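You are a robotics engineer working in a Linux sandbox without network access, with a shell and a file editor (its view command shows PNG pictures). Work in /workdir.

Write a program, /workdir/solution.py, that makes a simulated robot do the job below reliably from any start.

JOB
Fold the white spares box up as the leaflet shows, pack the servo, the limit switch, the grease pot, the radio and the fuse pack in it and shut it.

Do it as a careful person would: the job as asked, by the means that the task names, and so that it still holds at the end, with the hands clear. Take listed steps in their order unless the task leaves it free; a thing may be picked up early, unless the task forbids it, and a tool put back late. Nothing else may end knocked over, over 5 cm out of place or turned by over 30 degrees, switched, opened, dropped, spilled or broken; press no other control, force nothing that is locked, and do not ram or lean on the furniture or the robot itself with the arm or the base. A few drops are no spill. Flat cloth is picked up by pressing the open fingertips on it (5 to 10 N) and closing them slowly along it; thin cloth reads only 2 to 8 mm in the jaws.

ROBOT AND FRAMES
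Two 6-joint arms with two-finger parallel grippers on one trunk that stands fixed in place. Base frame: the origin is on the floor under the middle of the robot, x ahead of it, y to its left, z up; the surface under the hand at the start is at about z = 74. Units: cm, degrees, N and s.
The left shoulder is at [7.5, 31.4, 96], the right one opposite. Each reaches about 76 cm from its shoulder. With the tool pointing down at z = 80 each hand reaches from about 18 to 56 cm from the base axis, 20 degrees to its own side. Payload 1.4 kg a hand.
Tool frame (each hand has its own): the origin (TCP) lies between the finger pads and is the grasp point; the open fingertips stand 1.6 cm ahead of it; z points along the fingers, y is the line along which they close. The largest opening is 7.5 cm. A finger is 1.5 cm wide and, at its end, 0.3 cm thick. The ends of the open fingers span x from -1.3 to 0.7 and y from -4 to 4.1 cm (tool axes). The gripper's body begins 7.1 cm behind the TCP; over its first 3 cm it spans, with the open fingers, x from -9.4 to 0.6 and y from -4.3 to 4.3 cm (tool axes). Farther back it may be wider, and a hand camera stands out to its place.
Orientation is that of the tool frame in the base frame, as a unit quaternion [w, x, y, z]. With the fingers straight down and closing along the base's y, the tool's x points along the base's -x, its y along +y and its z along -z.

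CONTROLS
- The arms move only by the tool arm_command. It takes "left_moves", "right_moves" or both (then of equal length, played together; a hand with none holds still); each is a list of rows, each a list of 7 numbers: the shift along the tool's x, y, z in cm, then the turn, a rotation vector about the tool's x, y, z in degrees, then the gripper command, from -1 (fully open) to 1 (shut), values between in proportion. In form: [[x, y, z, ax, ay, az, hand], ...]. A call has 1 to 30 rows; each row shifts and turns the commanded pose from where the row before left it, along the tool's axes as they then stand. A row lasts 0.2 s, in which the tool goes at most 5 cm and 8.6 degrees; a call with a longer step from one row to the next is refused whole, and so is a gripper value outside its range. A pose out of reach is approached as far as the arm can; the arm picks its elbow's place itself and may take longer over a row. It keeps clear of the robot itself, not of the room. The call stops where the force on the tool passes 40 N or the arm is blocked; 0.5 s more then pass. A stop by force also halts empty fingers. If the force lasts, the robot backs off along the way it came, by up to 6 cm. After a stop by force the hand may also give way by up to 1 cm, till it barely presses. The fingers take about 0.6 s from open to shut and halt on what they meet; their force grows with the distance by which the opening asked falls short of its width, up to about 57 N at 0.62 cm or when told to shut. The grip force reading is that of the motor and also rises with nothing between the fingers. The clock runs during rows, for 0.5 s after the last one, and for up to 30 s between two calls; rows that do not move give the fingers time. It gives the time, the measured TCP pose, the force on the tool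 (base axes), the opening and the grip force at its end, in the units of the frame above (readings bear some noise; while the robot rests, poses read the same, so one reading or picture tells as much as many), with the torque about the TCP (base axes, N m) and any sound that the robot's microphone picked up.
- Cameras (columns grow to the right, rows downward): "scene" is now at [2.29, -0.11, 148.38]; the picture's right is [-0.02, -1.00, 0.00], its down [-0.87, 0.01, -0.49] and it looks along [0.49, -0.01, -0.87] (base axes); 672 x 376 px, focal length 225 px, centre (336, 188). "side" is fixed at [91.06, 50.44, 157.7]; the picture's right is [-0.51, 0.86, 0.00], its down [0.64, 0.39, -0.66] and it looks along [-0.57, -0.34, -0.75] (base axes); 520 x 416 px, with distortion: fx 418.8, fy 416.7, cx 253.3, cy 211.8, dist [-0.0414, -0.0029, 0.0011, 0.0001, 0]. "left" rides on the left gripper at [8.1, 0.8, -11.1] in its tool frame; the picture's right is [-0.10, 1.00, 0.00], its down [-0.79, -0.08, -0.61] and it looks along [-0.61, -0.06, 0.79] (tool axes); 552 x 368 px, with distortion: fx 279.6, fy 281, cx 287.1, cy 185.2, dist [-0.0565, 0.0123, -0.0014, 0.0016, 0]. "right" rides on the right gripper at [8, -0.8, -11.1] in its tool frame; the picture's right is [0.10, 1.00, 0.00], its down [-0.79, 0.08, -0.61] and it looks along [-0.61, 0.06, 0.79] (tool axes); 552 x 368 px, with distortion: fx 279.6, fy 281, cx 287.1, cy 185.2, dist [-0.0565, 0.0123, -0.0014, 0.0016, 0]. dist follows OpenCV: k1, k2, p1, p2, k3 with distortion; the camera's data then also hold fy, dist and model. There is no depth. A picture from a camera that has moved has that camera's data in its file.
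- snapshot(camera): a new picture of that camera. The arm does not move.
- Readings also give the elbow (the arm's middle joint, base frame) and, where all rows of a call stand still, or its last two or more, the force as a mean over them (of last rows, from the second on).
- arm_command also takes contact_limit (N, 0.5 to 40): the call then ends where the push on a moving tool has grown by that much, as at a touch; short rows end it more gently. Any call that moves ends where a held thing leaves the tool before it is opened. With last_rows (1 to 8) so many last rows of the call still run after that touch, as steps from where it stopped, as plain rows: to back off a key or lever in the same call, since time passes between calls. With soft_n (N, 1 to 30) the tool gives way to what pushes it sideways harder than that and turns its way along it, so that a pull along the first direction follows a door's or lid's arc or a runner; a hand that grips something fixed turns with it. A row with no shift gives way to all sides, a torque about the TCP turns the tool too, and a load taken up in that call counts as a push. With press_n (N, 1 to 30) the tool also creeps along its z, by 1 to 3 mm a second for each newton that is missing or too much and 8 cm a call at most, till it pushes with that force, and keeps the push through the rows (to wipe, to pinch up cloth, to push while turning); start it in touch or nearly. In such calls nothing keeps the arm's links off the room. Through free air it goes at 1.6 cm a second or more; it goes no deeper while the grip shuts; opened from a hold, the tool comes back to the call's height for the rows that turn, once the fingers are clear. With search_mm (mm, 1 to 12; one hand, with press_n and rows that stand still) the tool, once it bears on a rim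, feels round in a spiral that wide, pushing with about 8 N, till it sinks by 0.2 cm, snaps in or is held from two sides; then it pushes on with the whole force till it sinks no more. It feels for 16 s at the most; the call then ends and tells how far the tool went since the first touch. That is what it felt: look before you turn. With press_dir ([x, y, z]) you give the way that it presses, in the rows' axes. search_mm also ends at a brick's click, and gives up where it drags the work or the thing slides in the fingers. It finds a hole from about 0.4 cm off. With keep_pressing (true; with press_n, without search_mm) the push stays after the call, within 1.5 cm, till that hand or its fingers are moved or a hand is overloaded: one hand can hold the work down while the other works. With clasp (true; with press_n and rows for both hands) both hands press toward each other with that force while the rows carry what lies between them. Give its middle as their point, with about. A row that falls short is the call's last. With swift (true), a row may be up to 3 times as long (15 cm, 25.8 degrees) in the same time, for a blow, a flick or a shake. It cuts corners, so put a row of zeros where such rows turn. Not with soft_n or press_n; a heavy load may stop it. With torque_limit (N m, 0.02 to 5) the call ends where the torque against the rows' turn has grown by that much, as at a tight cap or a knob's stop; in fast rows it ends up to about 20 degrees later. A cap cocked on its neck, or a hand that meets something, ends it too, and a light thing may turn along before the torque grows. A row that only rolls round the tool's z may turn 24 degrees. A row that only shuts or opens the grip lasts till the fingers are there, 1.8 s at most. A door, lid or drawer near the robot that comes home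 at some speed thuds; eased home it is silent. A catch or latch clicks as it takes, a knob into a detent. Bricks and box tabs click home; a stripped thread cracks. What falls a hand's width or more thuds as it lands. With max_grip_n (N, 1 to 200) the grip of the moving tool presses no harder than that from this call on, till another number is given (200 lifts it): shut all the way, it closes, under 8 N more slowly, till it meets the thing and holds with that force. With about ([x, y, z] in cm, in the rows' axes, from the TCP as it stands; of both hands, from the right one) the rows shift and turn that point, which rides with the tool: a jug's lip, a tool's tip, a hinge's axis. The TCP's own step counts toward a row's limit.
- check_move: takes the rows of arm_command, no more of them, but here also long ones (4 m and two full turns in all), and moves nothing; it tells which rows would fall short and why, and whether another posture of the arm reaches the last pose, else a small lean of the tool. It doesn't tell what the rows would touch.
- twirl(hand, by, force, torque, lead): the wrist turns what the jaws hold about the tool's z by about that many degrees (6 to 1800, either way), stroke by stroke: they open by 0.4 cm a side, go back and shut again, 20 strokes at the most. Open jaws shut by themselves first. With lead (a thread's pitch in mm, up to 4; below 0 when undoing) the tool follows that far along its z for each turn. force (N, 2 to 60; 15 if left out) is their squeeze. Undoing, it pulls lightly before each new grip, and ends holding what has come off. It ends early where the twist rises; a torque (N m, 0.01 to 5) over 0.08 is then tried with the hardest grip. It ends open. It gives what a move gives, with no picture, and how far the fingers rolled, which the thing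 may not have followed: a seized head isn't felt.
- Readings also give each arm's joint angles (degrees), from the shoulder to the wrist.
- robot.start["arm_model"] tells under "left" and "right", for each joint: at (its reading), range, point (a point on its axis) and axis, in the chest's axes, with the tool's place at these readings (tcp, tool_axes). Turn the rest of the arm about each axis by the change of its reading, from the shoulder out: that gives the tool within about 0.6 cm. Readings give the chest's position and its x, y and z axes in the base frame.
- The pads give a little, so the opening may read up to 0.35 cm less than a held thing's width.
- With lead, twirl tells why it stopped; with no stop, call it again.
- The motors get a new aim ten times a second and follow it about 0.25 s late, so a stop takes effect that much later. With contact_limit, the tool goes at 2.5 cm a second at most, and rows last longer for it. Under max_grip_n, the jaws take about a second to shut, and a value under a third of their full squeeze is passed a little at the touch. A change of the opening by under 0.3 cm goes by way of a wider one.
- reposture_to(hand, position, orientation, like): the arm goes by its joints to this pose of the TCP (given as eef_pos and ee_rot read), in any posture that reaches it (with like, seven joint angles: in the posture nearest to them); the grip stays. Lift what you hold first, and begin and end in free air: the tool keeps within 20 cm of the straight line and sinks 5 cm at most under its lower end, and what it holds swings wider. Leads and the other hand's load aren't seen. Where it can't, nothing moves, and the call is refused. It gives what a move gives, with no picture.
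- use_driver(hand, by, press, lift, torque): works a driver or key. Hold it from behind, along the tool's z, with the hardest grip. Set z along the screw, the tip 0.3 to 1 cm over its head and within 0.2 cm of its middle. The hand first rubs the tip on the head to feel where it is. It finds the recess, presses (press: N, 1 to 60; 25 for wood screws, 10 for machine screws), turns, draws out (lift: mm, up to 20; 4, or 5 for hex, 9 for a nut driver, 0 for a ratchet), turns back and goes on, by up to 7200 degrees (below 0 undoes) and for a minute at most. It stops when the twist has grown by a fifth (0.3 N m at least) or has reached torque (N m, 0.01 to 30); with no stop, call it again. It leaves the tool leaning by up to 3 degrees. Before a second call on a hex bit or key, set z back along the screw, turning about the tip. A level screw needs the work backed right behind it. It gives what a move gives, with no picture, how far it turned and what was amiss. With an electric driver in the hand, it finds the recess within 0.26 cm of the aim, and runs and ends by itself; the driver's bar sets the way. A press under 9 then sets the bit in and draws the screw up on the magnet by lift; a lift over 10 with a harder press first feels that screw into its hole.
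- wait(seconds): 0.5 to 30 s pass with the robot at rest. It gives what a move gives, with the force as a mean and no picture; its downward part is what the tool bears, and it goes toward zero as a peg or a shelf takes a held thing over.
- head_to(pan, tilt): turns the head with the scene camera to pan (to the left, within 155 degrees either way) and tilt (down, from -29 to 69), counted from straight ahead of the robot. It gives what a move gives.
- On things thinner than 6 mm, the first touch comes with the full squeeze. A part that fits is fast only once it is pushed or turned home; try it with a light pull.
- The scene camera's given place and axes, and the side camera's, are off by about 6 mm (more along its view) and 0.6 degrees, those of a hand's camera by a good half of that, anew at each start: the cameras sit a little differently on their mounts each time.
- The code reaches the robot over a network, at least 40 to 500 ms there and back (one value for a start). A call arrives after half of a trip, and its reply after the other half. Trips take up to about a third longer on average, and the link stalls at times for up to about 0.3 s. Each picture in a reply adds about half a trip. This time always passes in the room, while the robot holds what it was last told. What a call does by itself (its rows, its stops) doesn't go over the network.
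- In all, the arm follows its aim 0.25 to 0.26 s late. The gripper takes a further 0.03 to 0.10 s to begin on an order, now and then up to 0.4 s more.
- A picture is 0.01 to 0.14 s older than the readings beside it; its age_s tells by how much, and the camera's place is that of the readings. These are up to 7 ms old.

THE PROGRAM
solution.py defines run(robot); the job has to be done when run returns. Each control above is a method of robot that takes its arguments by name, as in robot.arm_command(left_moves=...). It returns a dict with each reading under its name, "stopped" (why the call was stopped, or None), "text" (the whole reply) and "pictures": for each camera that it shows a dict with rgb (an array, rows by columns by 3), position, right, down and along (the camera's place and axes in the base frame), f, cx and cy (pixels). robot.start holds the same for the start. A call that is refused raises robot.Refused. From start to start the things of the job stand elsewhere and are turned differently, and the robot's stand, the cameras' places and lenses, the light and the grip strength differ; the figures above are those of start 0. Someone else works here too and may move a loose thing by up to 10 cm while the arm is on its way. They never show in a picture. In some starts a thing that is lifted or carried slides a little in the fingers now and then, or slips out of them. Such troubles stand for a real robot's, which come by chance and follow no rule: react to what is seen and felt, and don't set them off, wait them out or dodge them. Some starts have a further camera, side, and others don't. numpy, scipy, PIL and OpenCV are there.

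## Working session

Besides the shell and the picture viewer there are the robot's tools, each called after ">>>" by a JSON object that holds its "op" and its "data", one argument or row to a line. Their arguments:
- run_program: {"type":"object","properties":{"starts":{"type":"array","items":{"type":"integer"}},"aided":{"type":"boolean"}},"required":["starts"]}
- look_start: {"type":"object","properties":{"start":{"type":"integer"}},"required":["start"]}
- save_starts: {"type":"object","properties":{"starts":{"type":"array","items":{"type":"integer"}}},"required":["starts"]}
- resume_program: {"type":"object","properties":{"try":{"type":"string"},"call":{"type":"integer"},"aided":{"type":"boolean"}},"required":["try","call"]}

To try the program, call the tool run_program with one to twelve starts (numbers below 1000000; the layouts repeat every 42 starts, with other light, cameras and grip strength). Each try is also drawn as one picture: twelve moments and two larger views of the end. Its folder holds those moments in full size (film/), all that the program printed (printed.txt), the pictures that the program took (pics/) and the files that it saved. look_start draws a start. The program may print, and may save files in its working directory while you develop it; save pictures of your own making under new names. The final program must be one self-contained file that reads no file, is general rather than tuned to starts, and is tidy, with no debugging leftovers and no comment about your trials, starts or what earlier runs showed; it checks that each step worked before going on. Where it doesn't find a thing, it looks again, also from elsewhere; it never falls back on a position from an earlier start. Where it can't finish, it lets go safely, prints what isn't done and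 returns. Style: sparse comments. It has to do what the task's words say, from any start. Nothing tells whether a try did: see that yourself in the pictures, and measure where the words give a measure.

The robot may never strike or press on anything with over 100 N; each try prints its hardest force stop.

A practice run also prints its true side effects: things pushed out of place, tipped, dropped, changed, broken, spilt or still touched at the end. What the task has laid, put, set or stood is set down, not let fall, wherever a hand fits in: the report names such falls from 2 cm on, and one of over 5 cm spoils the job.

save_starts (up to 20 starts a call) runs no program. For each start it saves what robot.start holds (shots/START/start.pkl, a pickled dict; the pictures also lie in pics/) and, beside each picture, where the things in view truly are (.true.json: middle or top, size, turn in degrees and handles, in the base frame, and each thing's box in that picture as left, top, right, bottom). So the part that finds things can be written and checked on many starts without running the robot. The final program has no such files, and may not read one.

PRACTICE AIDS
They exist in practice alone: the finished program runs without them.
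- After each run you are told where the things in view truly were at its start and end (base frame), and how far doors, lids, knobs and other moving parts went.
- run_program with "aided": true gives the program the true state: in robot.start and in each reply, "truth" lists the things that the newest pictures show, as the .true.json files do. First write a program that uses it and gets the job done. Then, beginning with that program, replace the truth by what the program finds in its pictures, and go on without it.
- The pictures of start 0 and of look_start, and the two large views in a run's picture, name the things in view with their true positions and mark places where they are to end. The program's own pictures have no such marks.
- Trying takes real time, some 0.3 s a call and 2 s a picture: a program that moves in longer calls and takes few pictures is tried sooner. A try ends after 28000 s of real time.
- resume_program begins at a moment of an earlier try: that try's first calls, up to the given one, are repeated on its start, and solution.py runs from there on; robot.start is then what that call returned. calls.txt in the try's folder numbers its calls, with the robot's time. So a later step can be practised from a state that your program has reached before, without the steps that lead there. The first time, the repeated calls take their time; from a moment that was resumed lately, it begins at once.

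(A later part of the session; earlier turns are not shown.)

```bash
cd /workdir && cat src/scene.py src/motion.py src/calib.py
```

```text
XS, YS = np.arange(5, 90, 0.5), np.arange(-70, 80, 0.5)


def blank_mask(B, xs, ys, angles=None):
    """The box's footprint on a grid."""
    mask = np.zeros((len(xs), len(ys)), np.uint8)
    for name, T in zip(NAMES, panel_poses(angles or {})):
        P = apply(B @ T, [(*p, 0) for p in PANELS[name][3]])
        corners = np.c_[(P[:, 1] - ys[0]) / (ys[1] - ys[0]), (P[:, 0] - xs[0]) / (xs[1] - xs[0])]
        cv2.fillPoly(mask, [np.rint(8 * corners).astype(np.int32)], 1, shift=3)
    return mask


def blank_guesses(picture, count=4):
    """The likeliest poses of the flat blank in a picture of the whole table."""
    image, seen = picture.from_above(XS, YS, TABLE + CARD)
    pale = image.min(2)
    white = np.percentile(pale[30:110, 80:220], 92)
    signs = np.where(seen & (pale > 0.33 * white), np.clip((pale / white - 0.8) * 8, -1, 1), 0).astype(np.float32)
    span = np.arange(-40, 40.1, 0.5)
    signs = np.pad(signs, len(span) // 2)
    found = []
    for yaw in range(-180, 180, 4):
        inside = blank_mask(planar(0, 0, yaw), span, span)
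        border = cv2.dilate(inside, np.ones((11, 11))) - inside
        core = cv2.erode(inside, np.ones((11, 11)))
        kernel = (inside - 0.7 * core - border).astype(np.float32)
        merit = cv2.matchTemplate(signs, kernel, cv2.TM_CCORR)
        i, j = np.unravel_index(merit.argmax(), merit.shape)
        found.append((merit[i, j], XS[i], YS[j], yaw))
    guesses = []
    for _, x, y, yaw in sorted(found, reverse=True):
        B = planar(x, y, yaw, TABLE)
        if all(apart(B, other)[0] > 4 or apart(B, other)[1] > 10 for other in guesses):
            guesses.append(B)
    return guesses[:count]


def table_edge(picture, B):
    """How far ahead of the robot the table begins."""
    image, seen = picture.from_above(XS, YS, TABLE)
    blank = blank_mask(B, XS, YS)
    ring = cv2.dilate(blank, np.ones((17, 17))) > cv2.dilate(blank, np.ones((7, 7)))
    colour = np.median(image[ring & seen & (XS > B[0, 3] - 5)[:, None]], axis=0)
    level = image.sum(2) / colour.sum()
    tint = np.abs(image / (image.sum(2, keepdims=True) + 1) - colour / colour.sum()).max(2)
    table = (tint < 0.025) & (level > 0.65) & (level < 1.25)
    usable = seen & (cv2.dilate(blank, np.ones((5, 5))) == 0) & (np.abs(YS - B[1, 3]) < 35)
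    share = (table & usable).sum(1) / np.maximum(usable.sum(1), 1)
    rise = [share[i:i + 6].mean() - share[i - 6:i].mean() if 6 <= i and XS[i] < B[0, 3] else -1 for i in range(len(XS))]
    return float(XS[np.argmax(rise)])


TIP = vec(0.2, 0, 1.52)
OPEN = 7.5
STIFFNESS = vec(470, 620, 450, 60, 24, 21)  # of the joints, in N cm a degree


def hand_pieces(width):
    """The corners of the hand's convex pieces in the tool frame: two fingers, body, camera and wrist."""
    w = width / 2
    finger = [(0.6, w, 1.6), (-0.3, w + 0.3, 1.6), (0.6, w + 1, -1.4), (-3.2, w + 0.6, -1.4), (-8.5, w + 1.6, -5.5),
              (0.6, w + 1.6, -5.5), (0.6, w, -7), (-8.5, w, -7)]
    halves = [[(-9.4, 5.2, -7.1), (0.6, 5.2, -7.1), (-9.4, 5.2, -10), (0.6, 5.2, -10), (-8, 3, -14), (-0.8, 3, -14)],
              [(0.6, 1.5, -12), (6, 2.6, -9), (10.3, 2.6, -10), (9, 2.6, -14)],
              [(-8, 3, -14), (-0.8, 3, -14), (-8, 4, -27), (-0.8, 4, -27)]]
    mirror = vec(1, -1, 1)
    return [np.array(finger), finger * mirror] + [np.r_[half, half * mirror] for half in halves]


def hand_points(width):
    return np.concatenate(hand_pieces(width))


@functools.lru_cache(None)
def hand_cloud(width):
    """Points all over the hand, and which of them belong to the fingers."""
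    clouds = []
    for corners in hand_pieces(width):
        P = np.concatenate([np.linspace(a, b, int(np.linalg.norm(b - a)) + 2) for a, b in itertools.combinations(corners, 2)])
        P = np.r_[corners, P]
        clouds.append(np.r_[corners, P[np.unique(np.floor(P / 2), axis=0, return_index=True)[1]]])
    cloud = np.concatenate(clouds)
    return cloud, np.arange(len(cloud)) < len(clouds[0]) + len(clouds[1])


def spread(poses, points):
    """The points carried by each of an array of poses."""
    return points @ np.swapaxes(poses[..., :3, :3], -1, -2) + poses[..., None, :3, 3]


def hand_pose(frame, tip, side, roll=0.0, pitch=0.0, twist=0.0, at=TIP):
    """A tool pose in some frame: the jaws close along its x and the camera is toward side times its y.

    roll leans the hand's body toward -x and pitch leans it toward the camera; twist turns it all about the upright.
    """
    R = rot((0, 0, twist)) @ rot((0, -roll, 0)) @ rot((-side * pitch, 0, 0)) @ rot((0, 0, 90 * side)) @ rot((180, 0, 0))
    return frame @ pose(R, np.asarray(tip, float) - R @ at)


def reading(reply, hand):
    w, x, y, z = reply[hand + '_ee_rot']
    return pose(Rotation.from_quat([x, y, z, w]).as_matrix(), reply[hand + '_eef_pos'])


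class Arm:
    """One arm. goal and now are true poses; aim and read are what the robot takes them for."""

    def __init__(self, hand, start):
        self.hand = hand
        self.side = 1 if hand == 'left' else -1
        self.chain = Chain(start['arm_model'][hand], pose(np.array(start['chest axes']).T, start['chest position']))
        self.offsets = np.zeros(6)
        self.mount_error = np.eye(4)
        self.update(start)
        self.start_afresh()
        self.opening = OPEN
        self.busy = False

    def update(self, reply):
        self.read = reading(reply, self.hand)
        self.joints = reply[self.hand + '_joint angles']
        self.q = np.array(self.joints)[self.chain.used]
        self.width = reply[self.hand + '_width']
        self.squeeze = reply[self.hand + '_gripper_force']
        self.force = np.array(reply[self.hand + '_wrist_force'])

    def start_afresh(self):
        self.aim, self.goal, self.trim, self.load = self.read, self.now, np.zeros(3), np.zeros(2)
        self.unsure = True

    def correction(self, q, offsets):
        return self.chain.forward(q + offsets) @ inv(self.chain.forward(q))

    @property
    def now(self):
        return self.correction(self.q, self.offsets) @ self.read

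    def command(self):
        """The aim that brings the hand to its goal while the two fingertips bear down with their load."""
        q = self.chain.inverse(self.goal)[0]
        _, points, axes = self.chain.frames(q)
        tips = apply(self.goal, TIP + np.outer((-1, 1), (0, self.opening / 2, 0)))
        torque = sum((np.cross(tip - points, (0, 0, load)) * axes).sum(1) for tip, load in zip(tips, self.load))
        return shift(*self.trim) @ self.correction(q, -self.offsets - torque / STIFFNESS) @ self.goal

    def rows(self, track):
        rows = []
        for self.goal, self.opening, self.load in track:
            step = inv(self.aim) @ self.command()
            move, turn = step[:3, 3], unrot(step[:3, :3])
            move = move * min(1, 4.95 / (np.linalg.norm(move) + 1e-9))
            turn = turn * min(1, 8.55 / (np.linalg.norm(turn) + 1e-9))
            self.aim = self.aim @ pose(rot(turn), move)
            rows.append([float(x) for x in (*move, *turn, np.clip(1 - 2 * self.opening / OPEN, -1, 1))])
        return rows

    def balls(self):
        """Balls (x, y, z, radius) that fill the arm from shoulder to wrist."""
        joints = self.chain.frames(self.q + self.offsets)[1][1:5]
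        return [(*p, 4.5) for a, b in zip(joints, joints[1:]) for p in np.linspace(a, b, 12)]

    def room(self, poses, width=OPEN):
        """For each pose, the degrees left to the nearest limit; below 0 where the robot's own body is in the way."""
        q, room = self.chain.inverse(poses)
        room = np.minimum(room, self.chain.hi[3] - q[..., 3] + self.offsets[3])
        P = spread(poses, hand_points(width))
        trunk = np.maximum(P[..., 0] - 16.5, P[..., 2] - 93).min(-1)
        shoulder = (np.linalg.norm(P[..., :2] - self.chain.points[0, :2], axis=-1) - 11).min(-1)
        return np.minimum(room, 4 * np.minimum(trunk, shoulder))


class Rig:
    """Both arms and the cameras."""

    def __init__(self, robot):
        self.robot = robot
        self.arms = [Arm(h, robot.start) for h in HANDS]
        self.scene_error = np.eye(4)
        self.heard = ''

    def other(self, arm):
        return self.arms[self.arms[0] is arm]

    def take(self, reply):
        for arm in self.arms:
            arm.update(reply)
        self.heard += reply.get('heard') or ''
        return reply

    def play(self, tracks, carrying=False, **options):
        """Runs lists of (true pose, opening, load), one entry a row. Returns why it ended early, or None."""
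        n = max(len(t) for t in tracks.values())
        tracks = {arm: t + [t[-1]] * (n - len(t)) for arm, t in tracks.items()}
        first = 0
        while first < n:
            moves = {arm.hand + '_moves': arm.rows(track[first:first + 30]) for arm, track in tracks.items()}
            reply = self.take(self.robot.arm_command(**moves, **options))
            trouble = reply['stopped']
            for arm in self.arms:
                short = [line for line in reply['text'].split('\n') if line.startswith(arm.hand + ' hand')]
                if reply['stopped'] or short and (np.array(apart(arm.aim, arm.read)) > (2, 5)).any():
                    arm.start_afresh()
                    trouble = trouble or short[0]
                arm.unsure |= bool(short)
            lost = re.search(r'row (\d+).*held thing left', trouble or '')
            if trouble and (carrying or not lost):
                return trouble
            first += int(lost.group(1)) if lost else 30
        return None

    def track(self, arm, goals, speed, width=None, rest=0, load=None):
        """Rows through the goals at speed cm a second, the opening going evenly to each (pose, opening)."""
        rows, A, w = [], arm.goal, arm.opening if width is None else width
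        for goal in goals:
            B, w1 = goal if isinstance(goal, tuple) else (goal, w)
            cm, degrees = apart(A, B)
            n = max(1, int(np.ceil(max(5 * cm / speed, degrees / min(7.5, speed)) - 0.05)))
            rows += [(blend(A, B, i / n), w + (w1 - w) * i / n) for i in range(1, n + 1)]
            A, w = B, w1
        rows += [(A, w)] * rest
        loads = np.linspace(arm.load, arm.load if load is None else load, len(rows) + 1)[1:]
        return [(*row, share) for row, share in zip(rows, loads)]

    def go(self, arm, *goals, speed=10.0, width=None, rest=0, load=None, **options):
        return self.play({arm: self.track(arm, goals, speed, width, rest, load)}, **options)

    def jaws(self, arm, width, rest=3, **options):
        return self.go(arm, width=width, rest=rest, **options)

    def settle(self, arm, within=0.12):
        """Trims the aim till the hand stands where it was sent."""
        for _ in range(3):
            miss = apply(arm.goal, TIP) - apply(arm.now, TIP)
            if np.abs(miss).max() < within:
                break
            arm.trim = np.clip(arm.trim + 0.9 * miss, -1.2, 1.2)
            self.go(arm, rest=1)

    def press(self, arm, load, gap=0.0):
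        """Lowers the hand by the gap that is left, and makes its two fingertips bear down with these forces."""
        load = np.array(load, float)
        if gap:
            self.go(arm, shift(0, 0, -gap - 0.15) @ arm.goal, speed=2.5)
        self.go(arm, shift(0, 0, -0.02 * (load - arm.load).sum()) @ arm.goal, load=load, rest=3)
        for _ in range(3):
            if abs(self.sinking(arm)) < 0.14 or self.go(arm, shift(0, 0, -self.sinking(arm)) @ arm.goal, speed=2.5):
                break

    def sinking(self, arm):
        """How much deeper a hand has to go to bear down with its load."""
        return float(np.clip((arm.load.sum() - arm.force[2]) / 22, -0.3, 0.3))

    def route(self, arm, goal, height, width):
        """Rows up to where all of the hand is above height, over by the joints, and down to the goal."""
        def raised(T, extra=0.0):
            lift = max(0, TABLE + height + extra - apply(T, hand_points(OPEN))[:, 2].min())
            T = shift(0, 0, lift) @ T
            inward = unit(np.r_[arm.chain.points[0, :2] - T[:2, 3], 0])
            for back in np.arange(0, 12, 0.5):
                if arm.chain.inverse(shift(*back * inward) @ T)[1] > 2.5:
                    break
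            return shift(*back * inward) @ T

        for extra in (0, 2, 4, 7):
            A, B = raised(arm.goal, extra), raised(goal, extra)
            qa, qb = arm.chain.inverse(np.array([A, B]))[0]
            n = int(np.ceil(max(apart(A, B)[0] / 1.5, np.abs(qb - qa).max() / 3, 1)))
            way = [arm.chain.forward(qa + (qb - qa) * i / n) for i in range(1, n + 1)]
            if min(apply(T, hand_points(OPEN))[:, 2].min() for T in way) > TABLE + height - 1:
                break
        kept = [A]
        for T, after in zip(way, way[1:]):
            cm, degrees = apart(kept[-1], after)
            if cm > 4.2 or degrees > 7.5:
                kept.append(T)
        rows = self.track(arm, [A], 14)
        n = int(np.ceil(apart(B, goal)[0] / 2.2)) + 1
        way = kept[1:] + [blend(B, goal, 1 - (1 - i / n) ** 1.6) for i in range(n + 1)]
        return rows + [(T, arm.opening if width is None else width, np.zeros(2)) for T in way]

    def pin_aim(self, arm):
        """Rows are steps from the commanded pose; after a stop this makes that pose known again."""
        arm.start_afresh()
        x, y, z, w = map(float, Rotation.from_matrix(arm.aim[:3, :3]).as_quat())
        try:
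            self.take(self.robot.reposture_to(hand=arm.hand, position=arm.aim[:3, 3].tolist(), orientation=[w, x, y, z],
                                              like=list(arm.joints)))
            arm.unsure = False
        except self.robot.Refused as e:
            print('REFUSED', e)

    def travel(self, goals, height, width=None):
        """Takes each arm to its goal over everything that is lower than height."""
        for _ in range(3):
            for arm in goals:
                arm.trim = np.zeros(3)
                if arm.unsure:
                    self.pin_aim(arm)
            self.play({arm: self.route(arm, goal, height, width) for arm, goal in goals.items()})
            goals = {arm: goal for arm, goal in goals.items() if (np.array(apart(arm.now, goal)) > (1.8, 5)).any()}
            if not goals:
                return
            for arm in goals:
                arm.start_afresh()
        raise Trouble('a hand did not get where it was sent')

    def picture(self, arm=None):
        """A picture from an arm's camera or else from the head's, with its pose corrected."""
        name = arm.hand if arm else 'scene'
        picture = Picture(self.robot.snapshot(camera=name)['pictures'][name])
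        if arm:
            picture.T = arm.correction(arm.q, arm.offsets) @ picture.given @ arm.mount_error
        else:
            picture.T = picture.given @ self.scene_error
        picture.balls = [ball for other in self.arms if other is not arm for ball in other.balls()]
        return picture


def survey_poses(arm, B, count):
    """Hand poses over the flat blank whose joint angles differ as much as they can."""
    rng = np.random.default_rng(0)
    poses = []
    for _ in range(1500):
        tip = apply(B, rng.uniform((-9, -14, 4), (9, 26, 9)))
        poses.append(hand_pose(np.eye(4), tip, arm.side, rng.uniform(-22, 22), rng.uniform(-12, 22), rng.uniform(-75, 75)))
    poses = np.array(poses)
    gaze = apply(inv(B), poses[:, :3, 3] + poses[:, :3, :3] @ vec(-2, 0, 5))
    fine = (arm.room(poses) > 7) & (np.abs(gaze[:, 0]) < 8) & (np.abs(gaze[:, 1] - 7) < 19)
    poses = poses[fine & (arm.side * poses[:, 1, 3] > -12)]
    if len(poses) < count:
        raise Trouble('the blank is out of reach')
    q = arm.chain.inverse(poses)[0] * vec(1.5, 1, 1, 1, 1.5, 0.5)
    chosen = [int(q[:, 5].argmin())]
    while len(chosen) < count:
        chosen.append(int(np.linalg.norm(q[:, None] - q[chosen], axis=2).min(1).argmax()))
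    return [poses[i] for i in sorted(chosen, key=lambda i: q[i, 5])]


def sight_blank(picture, B):
    """Where a camera stands in the flat blank's frame, and the covariance of that; None if the blank doesn't show."""
    view = View(picture, (5, 2))
    eye = picture.T[:3, 3]
    moves = [lambda d, axis=axis: turn_about(eye, axis * d) for axis in picture.T[:3, :3].T]
    steps = np.arange(-9, 9.1, 0.5)
    fits = [Fit([view], guess, {}, slide=0.01, reaches=(14, 9, 6, 4, 3))
            for guess in best_offsets([view], B, {}, moves, [steps, steps, steps[2:-2:2]])]
    fit = max(fits, key=lambda f: f.merit)
    return (inv(fit.B) @ fit.cameras[0], fit.covariance[6:, 6:]) if fit.share(least=60) > 0.55 else None


def tip_corners(width):
    return np.array([(0.5, s * (width / 2 + 0.13), TIP[2]) for s in (-1, 1)])


def sight_tips(pictures, mount, width):
    """The pixels of the open fingertips, from pictures with a changing background; None if they don't stand out."""
    grey = np.percentile([p.rgb.mean(2) for p in pictures], 80, axis=0).astype(np.float32)
    found = []
    for corner in tip_corners(width):
        uv = pictures[0].project(corner, mount)
        ahead = unit(uv - pictures[0].project(corner - vec(-0.25, 0, 1), mount))
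        origin = np.rint(uv).astype(int) - 24
        patch = grey[origin[1]:origin[1] + 48, origin[0]:origin[0] + 48]
        patch = cv2.resize(patch, None, fx=4, fy=4, interpolation=cv2.INTER_CUBIC)
        dark, light = np.percentile(patch, (2, 70))
        if light < 1.8 * dark:
            return None
        labels = ndimage.label(patch < (dark + light) / 2)[0]
        P = np.argwhere(labels == 1 + np.bincount(labels.ravel())[1:].argmax())[:, ::-1]
        along = P @ ahead
        end = P[along > along.max() - 8].mean(0)
        found.append(origin + (end + ahead * (along.max() - end @ ahead) + 0.5) / 4 - 0.5)
    return np.array(found)


def calibrate(arms, sightings, tips, B):
    """Finds each arm's joint offsets and camera mount from its sightings of the blank; returns the blank's pose."""
    sigma = np.r_[3, 3, 3, np.tile([1.0, 1.0, 1.0, 2.0, 2.0, 2.5, 0.4, 0.4, 0.4, 0.35, 0.35, 0.35], 2)]
    floor = np.diag([0.2, 0.2, 0.2, 0.08, 0.08, 0.08]) ** 2
    scales = [np.linalg.inv(np.linalg.cholesky(s[-1] + floor)) for s in sightings]

    def misses(x):
        found = []
        for (arm, q, given, C, _), scale in zip(sightings, scales):
            own = x[3:].reshape(2, 12)[arms.index(arm)]
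            D = inv(B @ planar(*x[:3]) @ C) @ arm.correction(q, own[:6]) @ given @ nudge(own[6:])
            found.append(scale @ np.r_[unrot(D[:3, :3]), D[:3, 3]])
        for arm, picture, mount, width, pixels in tips:
            own = x[3:].reshape(2, 12)[arms.index(arm)]
            found.append((picture.project(tip_corners(width), mount @ nudge(own[6:])) - pixels).ravel() / 0.7)
        return np.r_[np.concatenate(found), x / sigma]

    x = least_squares(misses, np.zeros(len(sigma)), loss='soft_l1', f_scale=2, max_nfev=12).x
    for arm, own in zip(arms, x[3:].reshape(2, 12)):
        arm.offsets, arm.mount_error = own[:6], nudge(own[6:])
        arm.goal = arm.correction(arm.q, arm.offsets) @ arm.goal
    return B @ planar(*x[:3])
```

```bash
cd /workdir && cat src/bench.py src/plan.py exp/h.py exp/e27.py
```

```text
class Bench(Rig):
    """The robot together with what it knows of the box."""

    def __init__(self, robot):
        super().__init__(robot)
        self.B = None
        self.angles = {name: 0.0 for name in HINGES}
        self.edge = 0.0

    def rest_pose(self, arm):
        return hand_pose(np.eye(4), (25, 48 * arm.side, TABLE + 23), arm.side, twist=115 * arm.side)

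    def park(self, *arms):
        self.travel({arm: self.rest_pose(arm) for arm in arms or self.arms}, 16, OPEN)

    def find_blank(self):
        for pan, tilt in ((0, 57), (15, 50), (-15, 64)):
            self.take(self.robot.head_to(pan=pan, tilt=tilt))
            view = View(self.picture(), (0.6, 0.6))
            fit = max((Fit([view], B, {}, slide=3, reaches=(5, 3, 2)) for B in blank_guesses(view.picture)),
                      key=lambda f: f.merit)
            if fit.share() > 0.6:
                return fit.B
        raise Trouble('the flat box was not found')

    def survey(self):
        """Finds the blank and calibrates both arms and the head's camera on it."""
        self.park()
        B = self.find_blank()
        sightings, tips = [], []
        for arm in self.arms:
            pictures, rests = [], []
            for goal in survey_poses(arm, B, 7):
                self.travel({arm: goal}, 5)
                pictures.append(self.picture(arm))
                rests.append(arm.q - arm.chain.inverse(arm.aim)[0])
                seen = sight_blank(pictures[-1], B)
                if seen:
                    sightings.append((arm, arm.q, pictures[-1].given, *seen))
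            if sum(s[0] is arm for s in sightings) < 4:
                raise Trouble('the hand cameras did not make out the blank')
            mount = inv(arm.read) @ pictures[-1].given
            pixels = sight_tips(pictures, mount, arm.width)
            if pixels is not None:
                tips.append((arm, pictures[0], mount, arm.width, pixels))
            print('sag', np.array(rests), np.mean(rests, 0))
            self.park(arm)
        self.B = calibrate(self.arms, sightings, tips, B)
        view = View(self.picture(), (0.7, 0.7))
        fit = Fit([view], self.B, {}, slide=0.01, reaches=(7, 5, 3, 2))
        self.scene_error = inv(view.picture.given) @ fit.cameras[0]
        self.edge = table_edge(self.picture(), self.B)

    def interpret(self, views, changed, slide):
        """Lays the box on the views: first its pose, by the panels that haven't moved, then the hinges that have."""
        moved = {n for name in changed for n in family(name)}
        among = [n for n in NAMES if n not in moved]
        angles = dict(self.angles)
        guesses = [self.B] + slid_poses(views if slide < 3 else views[-1:], self.B, angles, slide, 3 * slide + 2, among)
        if slide >= 3:
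            guesses += [slid_poses(views, B, angles, 1.2, 4, among)[0] for B in guesses[1:]]
        fit = max((Fit(views, B, angles, slide=1.5, reaches=(6, 3), among=among) for B in guesses), key=lambda f: f.merit)
        for name, (low, high) in changed.items():
            later = {n for child in changed if child in family(name)[1:] for n in family(child)}
            angles[name] = best_angle(views, fit.B, angles, name, low, high, set(family(name)) - later)
        doubts = {n: 8 if n in changed else 2 for n in angles if n in changed or angles[n] > 2}
        return Fit(views, fit.B, angles, doubts, slide=0.5, reaches=(5, 3, 3))

    def look(self, *arms, changed=None, slide=1.5):
        """Updates the box's pose and angles. changed gives the range in which each moved hinge may now stand."""
        changed = changed or {}
        views = [View(self.picture(arm), (0.25, 0.12)) for arm in arms] + [View(self.picture(), (0.12, 0.2))]
        self.seen(views, changed, slide)
        fit = self.interpret(views, changed, slide)
        if fit.share() < 0.68:
            fit = max(fit, self.interpret(views, changed, 7), key=lambda f: f.merit)
        if fit.share() < 0.42:
            raise Trouble('the box was not made out')
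        self.B, self.angles = planar(*fit.B[:2, 3], yaw_of(fit.B), TABLE), fit.angles
        return fit


class Way:
    """One way to do a step: the hand's key poses in the box frame, what it costs and how it is carried out."""

    def __init__(self, cost, poses, width, touches=(), bears=None, **details):
        self.cost, self.poses, self.width, self.touches, self.bears = cost, np.array(poses), width, touches, bears
        self.arm = self.only = None
        self.fixed = slice(None)
        self.__dict__.update(details)

    def clearance(self, angles):
        """How near the hand comes to the table and to the panels that it isn't meant to touch."""
        cloud, finger = hand_cloud(self.width)
        P = spread(self.poses[self.fixed], cloud)
        least = P[:, ~finger, 2].min()
        for name, T, hull in zip(NAMES, panel_poses(angles), HULLS):
            if T[2, 2] < 0.995 or apply(T, vec(*hull[0], 0))[2] > 1:
                Q = apply(inv(T), P[:, ~finger] if name in self.touches else P)
                out = np.maximum(np.r_[hull.min(0), 0] - Q, Q - np.r_[hull.max(0), CARD])
                least = min(least, np.linalg.norm(np.maximum(out, 0), axis=-1).min())
        return least


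def footprint(angles):
    """Points along the outlines of all panels, in the box frame."""
    T = panel_poses(angles)[RIM_PANEL[::3]]
    return np.einsum('nij,nj->ni', T[:, :3, :3], RIM_PLACE[::3]) + T[:, :3, 3]


def standing_walls(angles):
    return [name for name in ('side+', 'side-') if angles[name] > 50] + ['front'] * int(angles['roll'] > 165)


class Planner(Bench):
    """Chooses among the ways to do a step, and shifts the box where none is in reach."""

    def __init__(self, robot):
        super().__init__(robot)
        self.loose = {}
        self.bounds = None

    def claim_space(self):
        """The box may be moved within the span of the blank and the parts, but no farther from the robot."""
        P = apply(self.B, footprint({}))
        ys = np.r_[P[:, 1], [p[1] for p in self.loose.values()]]
        self.bounds = (vec(15, ys.min() - 1), vec(P[:, 0].max() + 1.5, ys.max() + 1))

    def part_gap(self, P):
        """How far each set of points stays from the loose parts."""
        gap = np.full(P.shape[:-2], 9.0)
        for place in self.loose.values():
            across = np.linalg.norm(P[..., :2] - place[:2], axis=-1) - 3.5
            gap = np.minimum(gap, np.maximum(across, P[..., 2] - TABLE - 2.6).min(-1))
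        return gap

    def costs(self, ways, boxes, margin):
        """The cost of each way with each arm at each pose of the box; infinite where it can't be done."""
        table = np.full((len(boxes), len(ways), 2), np.inf)
        for j, way in enumerate(ways):
            poses = boxes[:, None] @ way.poses
            fine = self.part_gap(spread(poses, hand_points(way.width))).min(1) > 0.6
            if way.bears is not None:
                fine &= spread(boxes, way.bears[None])[:, 0, 0] > self.edge + margin / 2
            for k, arm in enumerate(self.arms):
                if way.only in (None, arm):
                    room = arm.room(poses, way.width).min(1)
                    table[:, j, k] = np.where(fine & (room > margin), way.cost + 0.3 * np.maximum(12 - room, 0), np.inf)
        return table

    def places(self):
        """Poses to which the box can be slid, nearest first, with the cost of going there."""
        turns = np.arange(-42, 43, 6) if standing_walls(self.angles) else [0]
        steps = np.array(list(itertools.product(np.arange(-14, 9, 2), np.arange(-18, 19, 3), turns)))
        cost = np.linalg.norm(steps * vec(1, 0.8, 0.35), axis=1)
        x, y, yaw = self.B[0, 3], self.B[1, 3], yaw_of(self.B)
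        rim = footprint(self.angles)
        weight = rim.mean(0)[None]
        start = self.part_gap(apply(self.B, rim))
        for i in np.argsort(cost)[1:]:
            path = np.array([planar(*(vec(x, y, yaw) + s * steps[i]), TABLE) for s in (0.25, 0.5, 0.75, 1)])
            P = spread(path, rim)
            if (P[-1, :, :2] > self.bounds[0]).all() and (P[-1, :, :2] < self.bounds[1]).all() \
                    and min(path[-1, 0, 3], spread(path[-1], weight)[0, 0]) > self.edge + 8:
                yield path[-1], cost[i] + 8 * max(0, min(start, 1) - self.part_gap(P).min())

    def better_place(self, steps):
        best, least = None, np.inf
        places = self.places()
        while True:
            batch = list(itertools.islice(places, 60))
            if not batch or min(cost for _, cost in batch) > least:
                return best
            boxes = np.array([B for B, _ in batch])
            total = sum(self.costs(ways, boxes, 6).min((1, 2)) for ways in steps) + [cost for _, cost in batch]
            if total.min() < least:
                best, least = boxes[total.argmin()], total.min()

    def best(self, ways):
        """The best of the ways with the box where it is, or None."""
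        table = self.costs(ways, self.B[None], 3)[0]
        if not np.isfinite(table).any():
            return None
        j, k = np.unravel_index(table.argmin(), table.shape)
        ways[j].arm = self.arms[k]
        return ways[j]

    def choose(self, *steps, later=()):
        """The best way for each step. If the box has to move for them, it is put where the later steps can be done too."""
        steps, later = ([[w for w in step if w.clearance(self.angles) > 0.7] for step in s] for s in (steps, later))
        for _ in range(5 if all(steps) else 0):
            best = [self.best(ways) for ways in steps]
            if all(best) and self.B[0, 3] > self.edge + 6:
                return best if len(best) > 1 else best[0]
            goal = self.better_place(steps + [step for step in later if step]) if later else None
            goal = self.better_place(steps) if goal is None else goal
            if goal is None:
                break
            self.slide_box(goal)
        raise Trouble('no way was found to reach the box')


import pickle, json, time, os
np.set_printoptions(precision=2, suppress=True, linewidth=200)
SHORT={'lid flap':'flap','back wall':'back','front wall':'front','inner wall':'inner','wall top':'top','left side':'side-','right side':'side+','left back ear':'back ear-','right back ear':'back ear+','left front ear':'front ear-','right front ear':'front ear+','left lid wing':'wing-','right lid wing':'wing+','lid':'lid'}
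_log=open('log.txt','w')
def print(*a):
    _log.write(' '.join(str(x) for x in a).replace('np.float64','')+'\n'); _log.flush()
class Spy:
    def __init__(s,robot): s._r=robot; s.start=robot.start; s.Refused=robot.Refused; s.calls=0; s.T={}; s.last=robot.start; s.eat(robot.start)
    def eat(s,r):
        s.last=r; s.fresh=set(); s.time=r.get('time',getattr(s,'__dict__').get('time',0))
        for t in r.get('truth') or []:
            n=t['name']
            if n=='white spares box': s.T['box']=(t['centre'],t['yaw'],t['tilt']); s.fresh.add('box')
            elif n.startswith('white spares box ') and 'now' in t: s.T[SHORT[n[17:]]]=t['now']; s.fresh.add(SHORT[n[17:]])
            else: s.T[n]=t
        if 'top' in s.T and 'inner' in s.T:
            s.T['roll']=s.T['top']+s.T['inner']
            if {'top','inner'}&s.fresh: s.fresh.add('roll')
    def __getattr__(s,n):
        f=getattr(s._r,n)
        def call(**k):
            r=f(**k); s.calls+=1; s.eat(r)
            if n=='arm_command':
                short=[l for l in r['text'].split('\n') if l.startswith(('left hand','right hand'))]
                odd=[l for l in r['text'].split('\n') if 'sound' in l.lower() or 'click' in l.lower() or 'thud' in l.lower() or 'heard' in l.lower()]
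                if odd: print('   ♪',s.calls,odd)
                if r['stopped'] or short: print('   !!',s.calls,str(r['stopped'])[:110],short and short[0][:200])
            return r
        return call
def _note(self,arm):
    return ','.join(f"{self.robot.T.get(n,-99):.0f}" for n in self.watch)+f"/{arm.squeeze:.0f}/{arm.width:.2f}/{arm.force[2]:.0f}"
Bench.note=_note; Bench.watch=()
def tv(j,*names): return ','.join(f"{j.robot.T.get(n,-99):.0f}"+('' if n in j.robot.fresh else '?') for n in names or j.watch)
def report(j,tag='',fit=None):
    T=j.robot.T; s=f"[{j.robot.calls} {j.robot.time:.0f}s] {tag} B=({j.B[0,3]:.1f},{j.B[1,3]:.1f},{yaw_of(j.B):.1f})"
    if 'box' in T: s+=f" true({T['box'][0][0]},{T['box'][0][1]},{T['box'][1]:.0f}"+(f" z{T['box'][0][2]} tilt{T['box'][2]})" if T['box'][2] else ')')
    s+=' '+' '.join(f"{n}={a:.0f}/{tv(j,n)}" for n,a in j.angles.items() if abs(a)>2 or abs(T.get(n,0))>2)
    print(s+(f' share {fit.share():.2f}' if fit else ''))
def save(j,tag):
    d={k:v for k,v in j.__dict__.items() if k not in('robot','arms')}
    pickle.dump((d,[{**a.__dict__,'chain':a.chain.__dict__} for a in j.arms],j.robot.T),open(f'ck_{tag}.pkl','wb')); print('checkpoint',tag,'call',j.robot.calls)
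def restore(cls,robot,path,calls=0):
    d,arms,T=pickle.load(open('/workdir/'+path,'rb')); j=cls.__new__(cls); j.heard=''; j.__dict__.update(d); j.robot=Spy(robot); j.robot.calls=calls; j.arms=[]
    for a in arms: x=Arm.__new__(Arm); x.load=np.zeros(2); x.unsure=True; x.__dict__.update(a); x.chain=Chain.__new__(Chain); x.chain.__dict__.update(a['chain']); j.arms.append(x)
    j.robot.T={**T,**j.robot.T}; return j
def snap(j,*cams):
    for c in cams: j.robot.snapshot(camera=c)
ITEMS=['servo','limit switch','grease pot','radio','fuse pack']
def cheat(j):
    j.loose={n:np.array(j.robot.T[n]['centre']) for n in ITEMS if n in j.robot.T}; j.claim_space()
    for a in j.arms: a.busy=False
def _seen(j,views,changed,slide):
    pickle.dump(dict(views=[(v.picture.__dict__,v.doubt) for v in views],B=j.B,angles=j.angles,changed=changed,slide=slide,T=dict(j.robot.T),fresh=set(j.robot.fresh)),open(f'look_{j.robot.calls:03d}.pkl','wb'))
Bench.seen=_seen
class Stop(Exception): pass
def check(j,tag,fit):
    report(j,tag,fit); T=j.robot.T
    bad=[n for n,a in j.angles.items() if n in j.robot.fresh and abs(a-T[n])>9]
    if bad or fit.share()<0.5: raise Stop(str(bad))
def guarded(f):
    def run(robot):
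        try: f(robot)
        except (Stop,Trouble) as e: print('STOP',type(e).__name__,e)
    return run

def sync(j):
    """after a resume: take the state from the truth"""
    for a in j.arms:
        a.update(j.robot.last); d=apart(a.aim,a.read); print('aim-read',a.hand,np.array(d))
        if d[0]>1.5 or d[1]>3: a.start_afresh()
    fresh=set()
    for c in ('scene','left','right'): j.robot.snapshot(camera=c); fresh|=j.robot.fresh
    T=j.robot.T; j.angles={n:float(T.get(n,0)) if n in fresh else j.angles.get(n,0.0) for n in HINGES}
    j.B=planar(T['box'][0][0]-0.9,T['box'][0][1],T['box'][1],TABLE)
    j.look(slide=2.5)
_look=Bench.look
def _look2(j,*a,**k):
    f=_look(j,*a,**k); report(j,'look '+' '.join(x.hand for x in a)+' '+','.join(k.get('changed') or ()),f); return f
Bench.look=_look2

KNOWN=('time','left_','right_','chest','head pan','left joints','right joints')
def sounds(j): return [l for l in j.robot.last['text'].split('\n') if not l.startswith(KNOWN)]
import sys
_trace=open('trace.txt','w')
_take=Rig.take
def _take2(j,reply):
    before=[a.read for a in j.arms]; widths=[a.width for a in j.arms]
    _take(j,reply)
    f=sys._getframe(1); names=[]
    while f and len(names)<2:
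        if f.f_code.co_name not in ('play','go','jaws','<lambda>','run'): names.append(f.f_code.co_name)
        f=f.f_back
    s=f"{j.robot.calls} {'<'.join(names)[:22]:22s} {tv(j)}"
    for a,b,w in zip(j.arms,before,widths):
        if apart(a.read,b)[0]>0.02 or abs(a.width-w)>0.02 or abs(a.force[2])>7:
            F=getattr(j,'frame',None); F=(j.B if j.B is not None else np.eye(4))@(np.eye(4) if F is None else F)
            p=apply(inv(F)@a.now,TIP); e=p-apply(inv(F)@a.goal,TIP)
            s+=f" |{a.hand[0]} p{p[0]:.1f},{p[1]:.1f},{p[2]:.2f} e{e[0]:.1f},{e[1]:.1f},{e[2]:.1f} w{a.width:.2f} g{a.squeeze:.0f} F"+','.join(f'{x:.0f}' for x in a.force@F[:3,:3])
    _trace.write(s+(' STOP' if reply.get('stopped') else '')+' '+(reply.get('heard') or '')+'\n'); _trace.flush()
    return reply
Rig.take=_take2
@guarded
def run(robot):
    j=restore(Folder,robot,'runs/053_start13/ck_front.pkl',518); L,R=j.arms
    for a in j.arms: a.update(j.robot.last); a.busy=False
    j.angles.update({'front': 90, 'roll': 180, 'side+': 89, 'side-': 89, 'front ear+': 90, 'front ear-': 90})
    j.look(slide=2.5); print(j.robot.T['front'],j.robot.T['top'])
    todo=['wing+','wing-','flap']
    for n in todo:
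        j.watch=(n,'lid','back'); j.frame=hinge_frame(n); j.raise_flap(n,160,84)
        save(j,n)
    j.park(); j.look(); snap(j,'side'); save(j,'flaps')
```

```bash
cd /workdir && cat src/folds.py
```

```text
SPOTS = {'side': (-6, 0, 6), 'wing': (-2, 0, 2), 'flap': (-4, 0, 4), 'roll': (-2, 0, 2), 'fron': (-3, 0, 3)}


def crease_frames(name, angles):
    """Hinge frames at the places along a flap where a hand may work."""
    return [hinge_frame(name, angles) @ shift(0, y + {'wing+': 1.2, 'wing-': -1.2}.get(name, 0), 0) for y in SPOTS[name[:4]]]


def about_crease(H, degrees):
    """The turn that folds the panel of this hinge frame on by so many degrees."""
    return turn_about(apply(H, (0, 0, CARD / 2)), -H[:3, 1] * degrees)


def prising_ways(name, angles):
    ways = []
    for H, side, pitch in itertools.product(crease_frames(name, angles), (1, -1), (-12, 0, 10, 20)):
        at = TIP - vec(0, side * (panel_length(name) + 1) / 2, 0)
        poses = [hand_pose(H, (-0.8, 0, z), side, roll, pitch, at=at) for z, roll in ((3, -3), (0.3, -3), (0.3, 15), (0.3, 31))]
        ways.append(Way(abs(pitch) / 5, poses, 7.0, family(name), apply(H, (-1, 0, 0)), H=H, side=side, pitch=pitch))
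    return ways


def jaw_pose(frame, inner, outer, y, side, pitch):
    """The pose and opening that put the two fingertips at these (x, z) of a frame."""
    (a, b), (c, d) = inner, outer
    return hand_pose(frame, ((a + c) / 2, y, (b + d) / 2), side, bearing(d - b, c - a), pitch), float(np.hypot(c - a, d - b))


def bending_ways(name, angles, most=122):
    ways = []
    for H, side, pitch in itertools.product(crease_frames(name, angles), (1, -1), (-15, 0, 12, 24, 33)):
        poses = [hand_pose(H, tip, side, 0, pitch) for tip in ((2.5, 0, 0.4), (2.5, 0, 3.5), (0, 0, 7))]
        poses += [about_crease(H, share * (most - 90)) @ hand_pose(H, (0, 0, z), side, 0, pitch)
                  for z in (2.2, 4.4) for share in (0.5, 1)]
        ways.append(Way(abs(pitch) / 12, poses, 4.0, family(name), H[:3, 3], H=H, side=side, pitch=pitch))
    return ways


def creasing_ways(name, angles, most):
    """One fingertip bears on the card inside the flap, while the other goes round the crease and lays the flap over."""
    length = panel_length(name)
    edge = length * cos(np.clip(angles[name], 62, 90)) + CARD / 2
    anchor = (max(edge - 7.45, -length - 1.2), CARD)
    arc = [apply(about_crease(np.eye(4), a), (0.68 * length, 0, 0))[[0, 2]] for a in np.linspace(90, most, 7)]
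    tips = [(edge + (arc[0][0] - edge) * s * s, CARD + 0.15 + (arc[0][1] - CARD - 0.15) * s) for s in np.arange(0, 1, 0.2)] + arc
    ways = []
    for H, side, pitch in itertools.product(crease_frames(name, angles), (1, -1), (-15, 0, 12, 24, 33)):
        path = [jaw_pose(H, anchor, tip, 0, side, pitch) for tip in tips]
        poses = [shift(0, 0, 6) @ path[0][0]] + [path[k][0] for k in (0, 5, 7, -1)]
        ways.append(Way(abs(pitch) / 12, poses, 6.0, family(name), apply(H, (anchor[0], 0, 0)), H=H, side=side, path=path))
    return ways


def ear_ways(name, angles, most):
    H, angle = hinge_frame(name, angles), angles[name]
    up, out = H[:3, 1] * np.sign(H[2, 1]), H[:3, 0] * cos(angle) + H[:3, 2] * sin(angle)
    F = pose(np.array([np.cross(out, up), out, up]).T, apply(H, (0, 0, CARD / 2)))
    ways = []
    for side, pitch in itertools.product((1, -1), (-15, 0, 12, 24, 33)):
        grip = hand_pose(F, (0, 3.2, 0.5), side, 0, pitch)
        poses = [grip, shift(0, 0, 3) @ grip] + [about_crease(H, t - angle) @ grip for t in np.linspace(angle, most, 6)]
        ways.append(Way(abs(pitch) / 12, poses, 2.5, [name, PANELS[name][0]], H=H))
    return ways


def drawing_ways(angles, move):
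    """The hand takes a wall that stands, or else bears on the floor with both fingertips."""
    ways = []
    for name in standing_walls(angles):
        for H, side, pitch in itertools.product(crease_frames(name, angles), (1, -1), (-12, 0, 12, 24, 33)):
            T = about_crease(H, angles[name] - 90) @ hand_pose(H, (0, 0, 2.8), side, 0, pitch)
            lifted = [shift(0, 0, 3) @ T, move @ shift(0, 0, 4.5) @ T]
            ways.append(Way(abs(pitch) / 12, [T, move @ T] + lifted, 3.0, family(name), fixed=[0, 2]))
    for u, v, twist, pitch in itertools.product((-4, 0, 4), (1, 5), range(0, 360, 30), (0, 15, 28)) if not ways else ():
        T = hand_pose(np.eye(4), (u, v, CARD), 1, 0, pitch, twist)
        ways.append(Way(pitch / 12 + abs(u) / 4, [T, move @ T, shift(0, 0, 3) @ T], 7.5, fixed=[0, 2]))
    return ways


def holding_ways(arm):
    """Shut jaws bear on the floor, leaning away from the front."""
    H = hinge_frame('front')
    ways = []
    for x, y, side, pitch in itertools.product((-14, -15.5), (-3, 0, 3), (1, -1), (0, 14, 26)):
        T = hand_pose(H, (x, y, CARD), side, 26, pitch)
        ways.append(Way(pitch / 12 + abs(y) / 6 + (x + 16) / 2, [T, shift(0, 0, 7) @ T], 0.0, only=arm, bears=T[:3, 3]))
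    return ways


def carried(grip, front, lean):
    """Where a hand that holds the upright roll-over goes, to raise the front wall and lean the roll-over inward."""
    inner = NAMES.index('inner')
    return panel_poses({'front': front, 'roll': 90 + lean - front})[inner] @ inv(panel_poses({'roll': 90})[inner]) @ grip


def lifting_ways(arm, angles):
    ways = []
    for H, side, pitch in itertools.product(crease_frames('roll', {}), (1, -1), (-12, 0, 12, 24)):
        poses = [hand_pose(H, tip, side, 0, pitch) for tip in ((2.5, 0, 0.4), (2.5, 0, 3.5), (0, 0, 2.7))]
        poses += [shift(0, 0, up) @ carried(poses[2], front, 0) for front, up in ((50, 0), (100, 0), (100, 4))]
        ways.append(Way(abs(pitch) / 12, poses, 3.0, family('front'), H[:3, 3], only=arm, H=H, side=side, pitch=pitch))
    return ways


def tucking_tips():
    """The (x, z) of the fingertip that folds the roll-over down, and of the one that backs the front wall."""
    tips = [((8, 6.9), (9, 6.9)), ((0, 6.9), (6, 3)), ((-2.9, 6.8), (2.8, 2.7)), ((-3.2, 6.5), (0.9, 3.3))]
    for a in range(79, 172, 7):
        x, z = -0.2 - 3.3 * sin(a), 5.4 + 3.3 * cos(a)
        tips.append(((x, z), (0.6 if a < 120 else 0.35, np.clip(z - 0.5, 2.2, 3.2))))
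    return tips + [((-0.95, 2.7), (0.2, 2.7))]


def tucking_ways(arm):
    """The jaws fold the roll-over down near one end; then the hand leans along the wall and its body bears on the top."""
    H = hinge_frame('front')
    ways = []
    for side, pitch in itertools.product((1, -1), (-24, -12, 0, 12, 24)):
        path = [jaw_pose(H, *tips, 4.5 * side, side, pitch) for tips in tucking_tips()]
        seat = hand_pose(H, (-0.35, 4.5 * side, 3.3), side, 0, -30)
        poses = [path[k][0] for k in (0, 1, 2, 3, 8, -1)] + [seat, shift(0, 0, 3) @ path[0][0], shift(0, 0, 5) @ seat]
        ways.append(Way(abs(pitch) / 12, poses, 4.2, NAMES, only=arm, path=path, seat=seat))
    return ways


class Folder(Planner):
    def height(self):
        """A height over the table that clears the box and the parts."""
        return max(4.0, 2 + footprint(self.angles)[:, 2].max())

    def approach(self, arm, goal, above, width, **options):
        """Brings a hand down to the goal from above, after taking the other one out of the way."""
        other = self.other(arm)
        if apart(other.goal, self.rest_pose(other))[0] > 5 and not other.busy:
            self.park(other)
        self.travel({arm: shift(0, 0, above) @ goal}, self.height(), width)
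        self.go(arm, goal, speed=4, **options)
        self.settle(arm)

    def lift_off(self, arm, cm):
        """Takes the load off a hand that bears down, and raises it."""
        rows = self.track(arm, [shift(0, 0, 0.02 * arm.load.sum()) @ arm.goal], 10, rest=2, load=(0, 0))
        arm.load = np.zeros(2)
        self.play({arm: rows + self.track(arm, [shift(0, 0, cm + 0.5) @ arm.goal], 10)[1:]}, max_grip_n=200)

    def slide_box(self, goal):
        """Draws the box over the table, as far toward the goal as one hand reaches."""
        for share in (1, 0.6, 0.3):
            end = blend(self.B, goal, share)
            ways = drawing_ways(self.angles, inv(self.B) @ end)
            way = self.best([w for w in ways if w.clearance(self.angles) > 0.7])
            if way:
                break
        else:
            raise Trouble('the box could not be moved')
        arm, start = way.arm, self.B @ way.poses[0]
        if way.touches:
            self.approach(arm, start, 3, 3.0)
            self.jaws(arm, 0, rest=4, max_grip_n=200)
        else:
            self.approach(arm, shift(0, 0, 0.4) @ start, 1.5, OPEN)
            self.press(arm, (4, 4), 0.4)
        touch, move = arm.now, end @ inv(self.B)
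        self.go(arm, move @ arm.goal, speed=5)
        miss = (move @ touch - arm.now)[:3, 3]
        self.go(arm, shift(miss[0], miss[1], 0) @ arm.goal, speed=3)
        moved = arm.now @ inv(touch) @ self.B
        self.B = planar(*moved[:2, 3], yaw_of(moved), TABLE)
        if way.touches:
            self.let_go(arm)
        else:
            arm.goal = shift(*(arm.now[:2, 3] - arm.goal[:2, 3]), 0) @ arm.goal
            self.lift_off(arm, 5)
        self.look(arm, slide=2.5)

    def prise(self, way, reach, rolls, force=26, inner=-1.7):
        """Prises up a flap's edge, reach from the crease: one tip bears on the card, the other rolls the edge up."""
        arm, side, H = way.arm, way.side, self.B @ way.H
        outer = reach + 0.4
        start = hand_pose(H, ((inner + outer) / 2, 0, CARD / 2 + 0.45), side, -2.5, way.pitch)
        self.approach(arm, start, 1.2, outer - inner)
        self.press(arm, (4.5, 4.5), 0.45)
        self.jaws(arm, outer - inner - 1.3, rest=3, max_grip_n=20)
        flat, rolling = vec(0.6, 0.4)[::side] * force, vec(1, 0)[::side] * force
        self.press(arm, flat)
        level, width = arm.goal, arm.width
        pivot = apply(level, TIP - vec(0, side * width / 2, 0))

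        def rolled(roll, wider, sunk=0.0):
            return shift(0, 0, -sunk) @ turn_about(pivot, -H[:3, 1] * roll) @ level @ shift(0, side * wider / 2, 0)

        for most, squeeze in zip(rolls, (14, 11, 10)):
            self.go(arm, rolled(0, -0.1), width=width - 1.2, rest=2, max_grip_n=squeeze)
            sunk = 0.0
            for roll in np.linspace(0, most, int(np.ceil(most / 6)) + 1)[1:]:
                sunk += 0.7 * self.sinking(arm)
                stopped = self.go(arm, rolled(roll, arm.width - width, sunk), speed=2.5, load=rolling)
                if stopped or arm.squeeze < 1.5:
                    break
            self.go(arm, (rolled(roll, 0.4, sunk), width + 0.4), (rolled(0, 0.4), width + 0.4), speed=7, rest=1, load=flat)
        self.lift_off(arm, 3.5)

    def stand_up(self, way, length, angle, rise=0.0):
        """Takes a half raised flap between the jaws, which set it upright as they shut."""
        arm, H = way.arm, self.B @ way.H
        depth = min(length * sin(angle) - 0.25, 2.4)
        low = length * sin(angle) + CARD / 2 - depth
        ends = length * cos(angle), low * cos(angle) / sin(angle)
        outer = max(ends) + (0.7 if angle < 45 else 1.3)
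        inner = min(ends) - 1.3 if angle > 30 else -0.5
        self.approach(arm, hand_pose(H, ((outer + inner) / 2, 0, low), way.side, 0, way.pitch), depth + 1, outer - inner)
        self.jaws(arm, 0, rest=3, max_grip_n=9)
        tips = [((length - depth / sin(a) / 2) * cos(a), 0, (length + rise) * sin(a) + CARD / 2 - depth)
                for a in np.linspace(angle, 90, 5)[1:]]
        self.go(arm, *[hand_pose(H, tip, way.side, 0, way.pitch) for tip in tips], speed=2.5, max_grip_n=22)
        self.jaws(arm, 0, rest=2, max_grip_n=200)
        return arm.squeeze > 10 and 0.1 < arm.width < 0.4

    def crease(self, way, dwell, force=22):
        """Folds a standing flap right over and keeps it there, so that it springs back to upright."""
        arm, out = way.arm, (self.B @ way.H)[:3, 0]
        start, width = self.B @ way.path[0][0], way.path[0][1]
        self.approach(arm, shift(*(1.8 * out + (0, 0, 0.5))) @ start, 5, width)
        self.go(arm, shift(*(-0.4 * out + (0, 0, 0.5))) @ start, speed=3)
        self.press(arm, vec(force, 0)[::way.side], 0.5)
        pressed = arm.goal @ inv(start)
        for T, width in way.path[1:]:
            pressed = shift(0, 0, -0.7 * self.sinking(arm)) @ pressed
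            self.go(arm, (pressed @ self.B @ T, width), speed=3, max_grip_n=40)
        self.take(self.robot.wait(seconds=dwell))
        self.go(arm, *[(pressed @ self.B @ T, width) for T, width in way.path[-2::-1]], speed=5)
        self.lift_off(arm, 6)

    def bend(self, arm, H, start, most, end, dwell):
        """Turns the held flap about its crease to most, lets the fold set, comes back to end and lets go."""
        H, held = self.B @ H, arm.goal

        def arc(a, b):
            return [about_crease(H, t - start) @ held for t in np.linspace(a, b, int(abs(b - a) / 7) + 2)[1:]]

        self.go(arm, *arc(start, most), speed=7)
        if dwell:
            self.take(self.robot.wait(seconds=dwell))
        self.go(arm, *arc(most, end), speed=7)
        self.let_go(arm)

    def fold_ear(self, name, most, dwell, later=()):
        way = self.choose(ear_ways(name, self.angles, most), later=later)
        self.approach(way.arm, self.B @ way.poses[0], 3, 3.0)
        self.jaws(way.arm, 0, rest=4, max_grip_n=200)
        self.bend(way.arm, way.H, self.angles[name], most, 0.58 * most, dwell)
        return self.look(way.arm, changed={name: (-10, 120)}, slide=2.5)

    def raise_flap(self, name, most, enough, dwell=5):
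        """Folds up a flap that lies on the table, till it rests at enough degrees."""
        for _ in range(8):
            angle = self.angles[name]
            if angle >= enough:
                return
            later = [bending_ways(name, self.angles), creasing_ways(name, self.angles, most)]
            if angle < 11:
                self.prise_flap(name, later)
                continue
            if angle > 61:
                way = self.choose(later[1])
                self.crease(way, dwell)
            else:
                way = self.choose(later[0], later=later[1:])
                if self.stand_up(way, panel_length(name), angle):
                    self.bend(way.arm, way.H, 90, 122, 80, dwell)
                else:
                    self.let_go(way.arm)
            self.look(way.arm, changed={name: (0, 125)}, slide=2.5)
        raise Trouble(f'the {name} did not fold up')

    def prise_flap(self, name, later):
        angle = self.angles[name]
        way = self.choose(prising_ways(name, self.angles), later=later)
        if name == 'roll':
            self.prise(way, panel_length(name) * cos(angle), (46,), inner=-1.25)
        else:
            self.prise(way, panel_length(name) * cos(angle), (23, 32) if angle < 3 else (32,))
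        self.look(way.arm, changed={name: (0, 50)})

    def let_go(self, arm, width=2.5, rise=4.5):
        self.jaws(arm, width, rest=2)
        self.go(arm, shift(0, 0, rise) @ arm.goal)

    def front_arm(self):
        return self.arms[int(self.B[1, 1] > 0)]

    def hold_down(self, way, force=14):
        self.approach(way.arm, shift(0, 0, 0.4) @ self.B @ way.poses[0], 1.5, 0.0)
        self.press(way.arm, (force / 2, force / 2), 0.4)
        way.arm.busy = True

    def release(self, arm):
        self.lift_off(arm, 7)
        arm.busy = False

    def lift_front(self, way):
        """Sets the roll-over upright and draws the front wall up by it."""
        arm = way.arm
        if self.stand_up(way, panel_length('roll'), self.angles['roll'], 0.5):
            grip = inv(self.B) @ arm.goal
            for part in ((0, 25, 50), (50, 75, 100)):
                self.go(arm, *[self.B @ carried(grip, a, 0) for a in np.linspace(part[0], part[-1], 6)[1:]], speed=5)
            self.take(self.robot.wait(seconds=4))
        self.let_go(arm, 4.0, 4)
        self.look(arm, changed={'front': (0, 100), 'roll': (-20, 90), 'front ear+': (50, 100), 'front ear-': (50, 100)})

    def tuck_roll(self, way):
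        """Folds the roll-over down over the ears and presses its tabs into their slots. Tells whether they clicked."""
        arm, path = way.arm, [(self.B @ T, width) for T, width in way.path]
        self.heard = ''
        self.approach(arm, path[0][0], 2, path[0][1])
        self.go(arm, *path[1:4], speed=4, max_grip_n=200)
        self.settle(arm)
        for goal in path[4:]:
            self.go(arm, goal, speed=3)
            for _ in range(4):
                if max(arm.force[2], arm.squeeze) < 19:
                    break
                self.take(self.robot.wait(seconds=3))
        self.go(arm, (self.B @ way.seat, 1.2), speed=5)
        self.settle(arm)
        self.jaws(arm, 0, rest=6, max_grip_n=10)
        down = [float(x) for x in -arm.read[2, :3]]
        for _ in range(3):
            clicked = 'click' in self.heard
            self.go(arm, rest=24, press_n=30, press_dir=down)
            arm.start_afresh()
            if clicked:
                break
        self.let_go(arm, 3.0, 7)
        if 'click' in self.heard:
            self.angles.update({'front': 90, 'roll': 180, 'side+': 89, 'side-': 89, 'front ear+': 90, 'front ear-': 90})
        return 'click' in self.heard
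```

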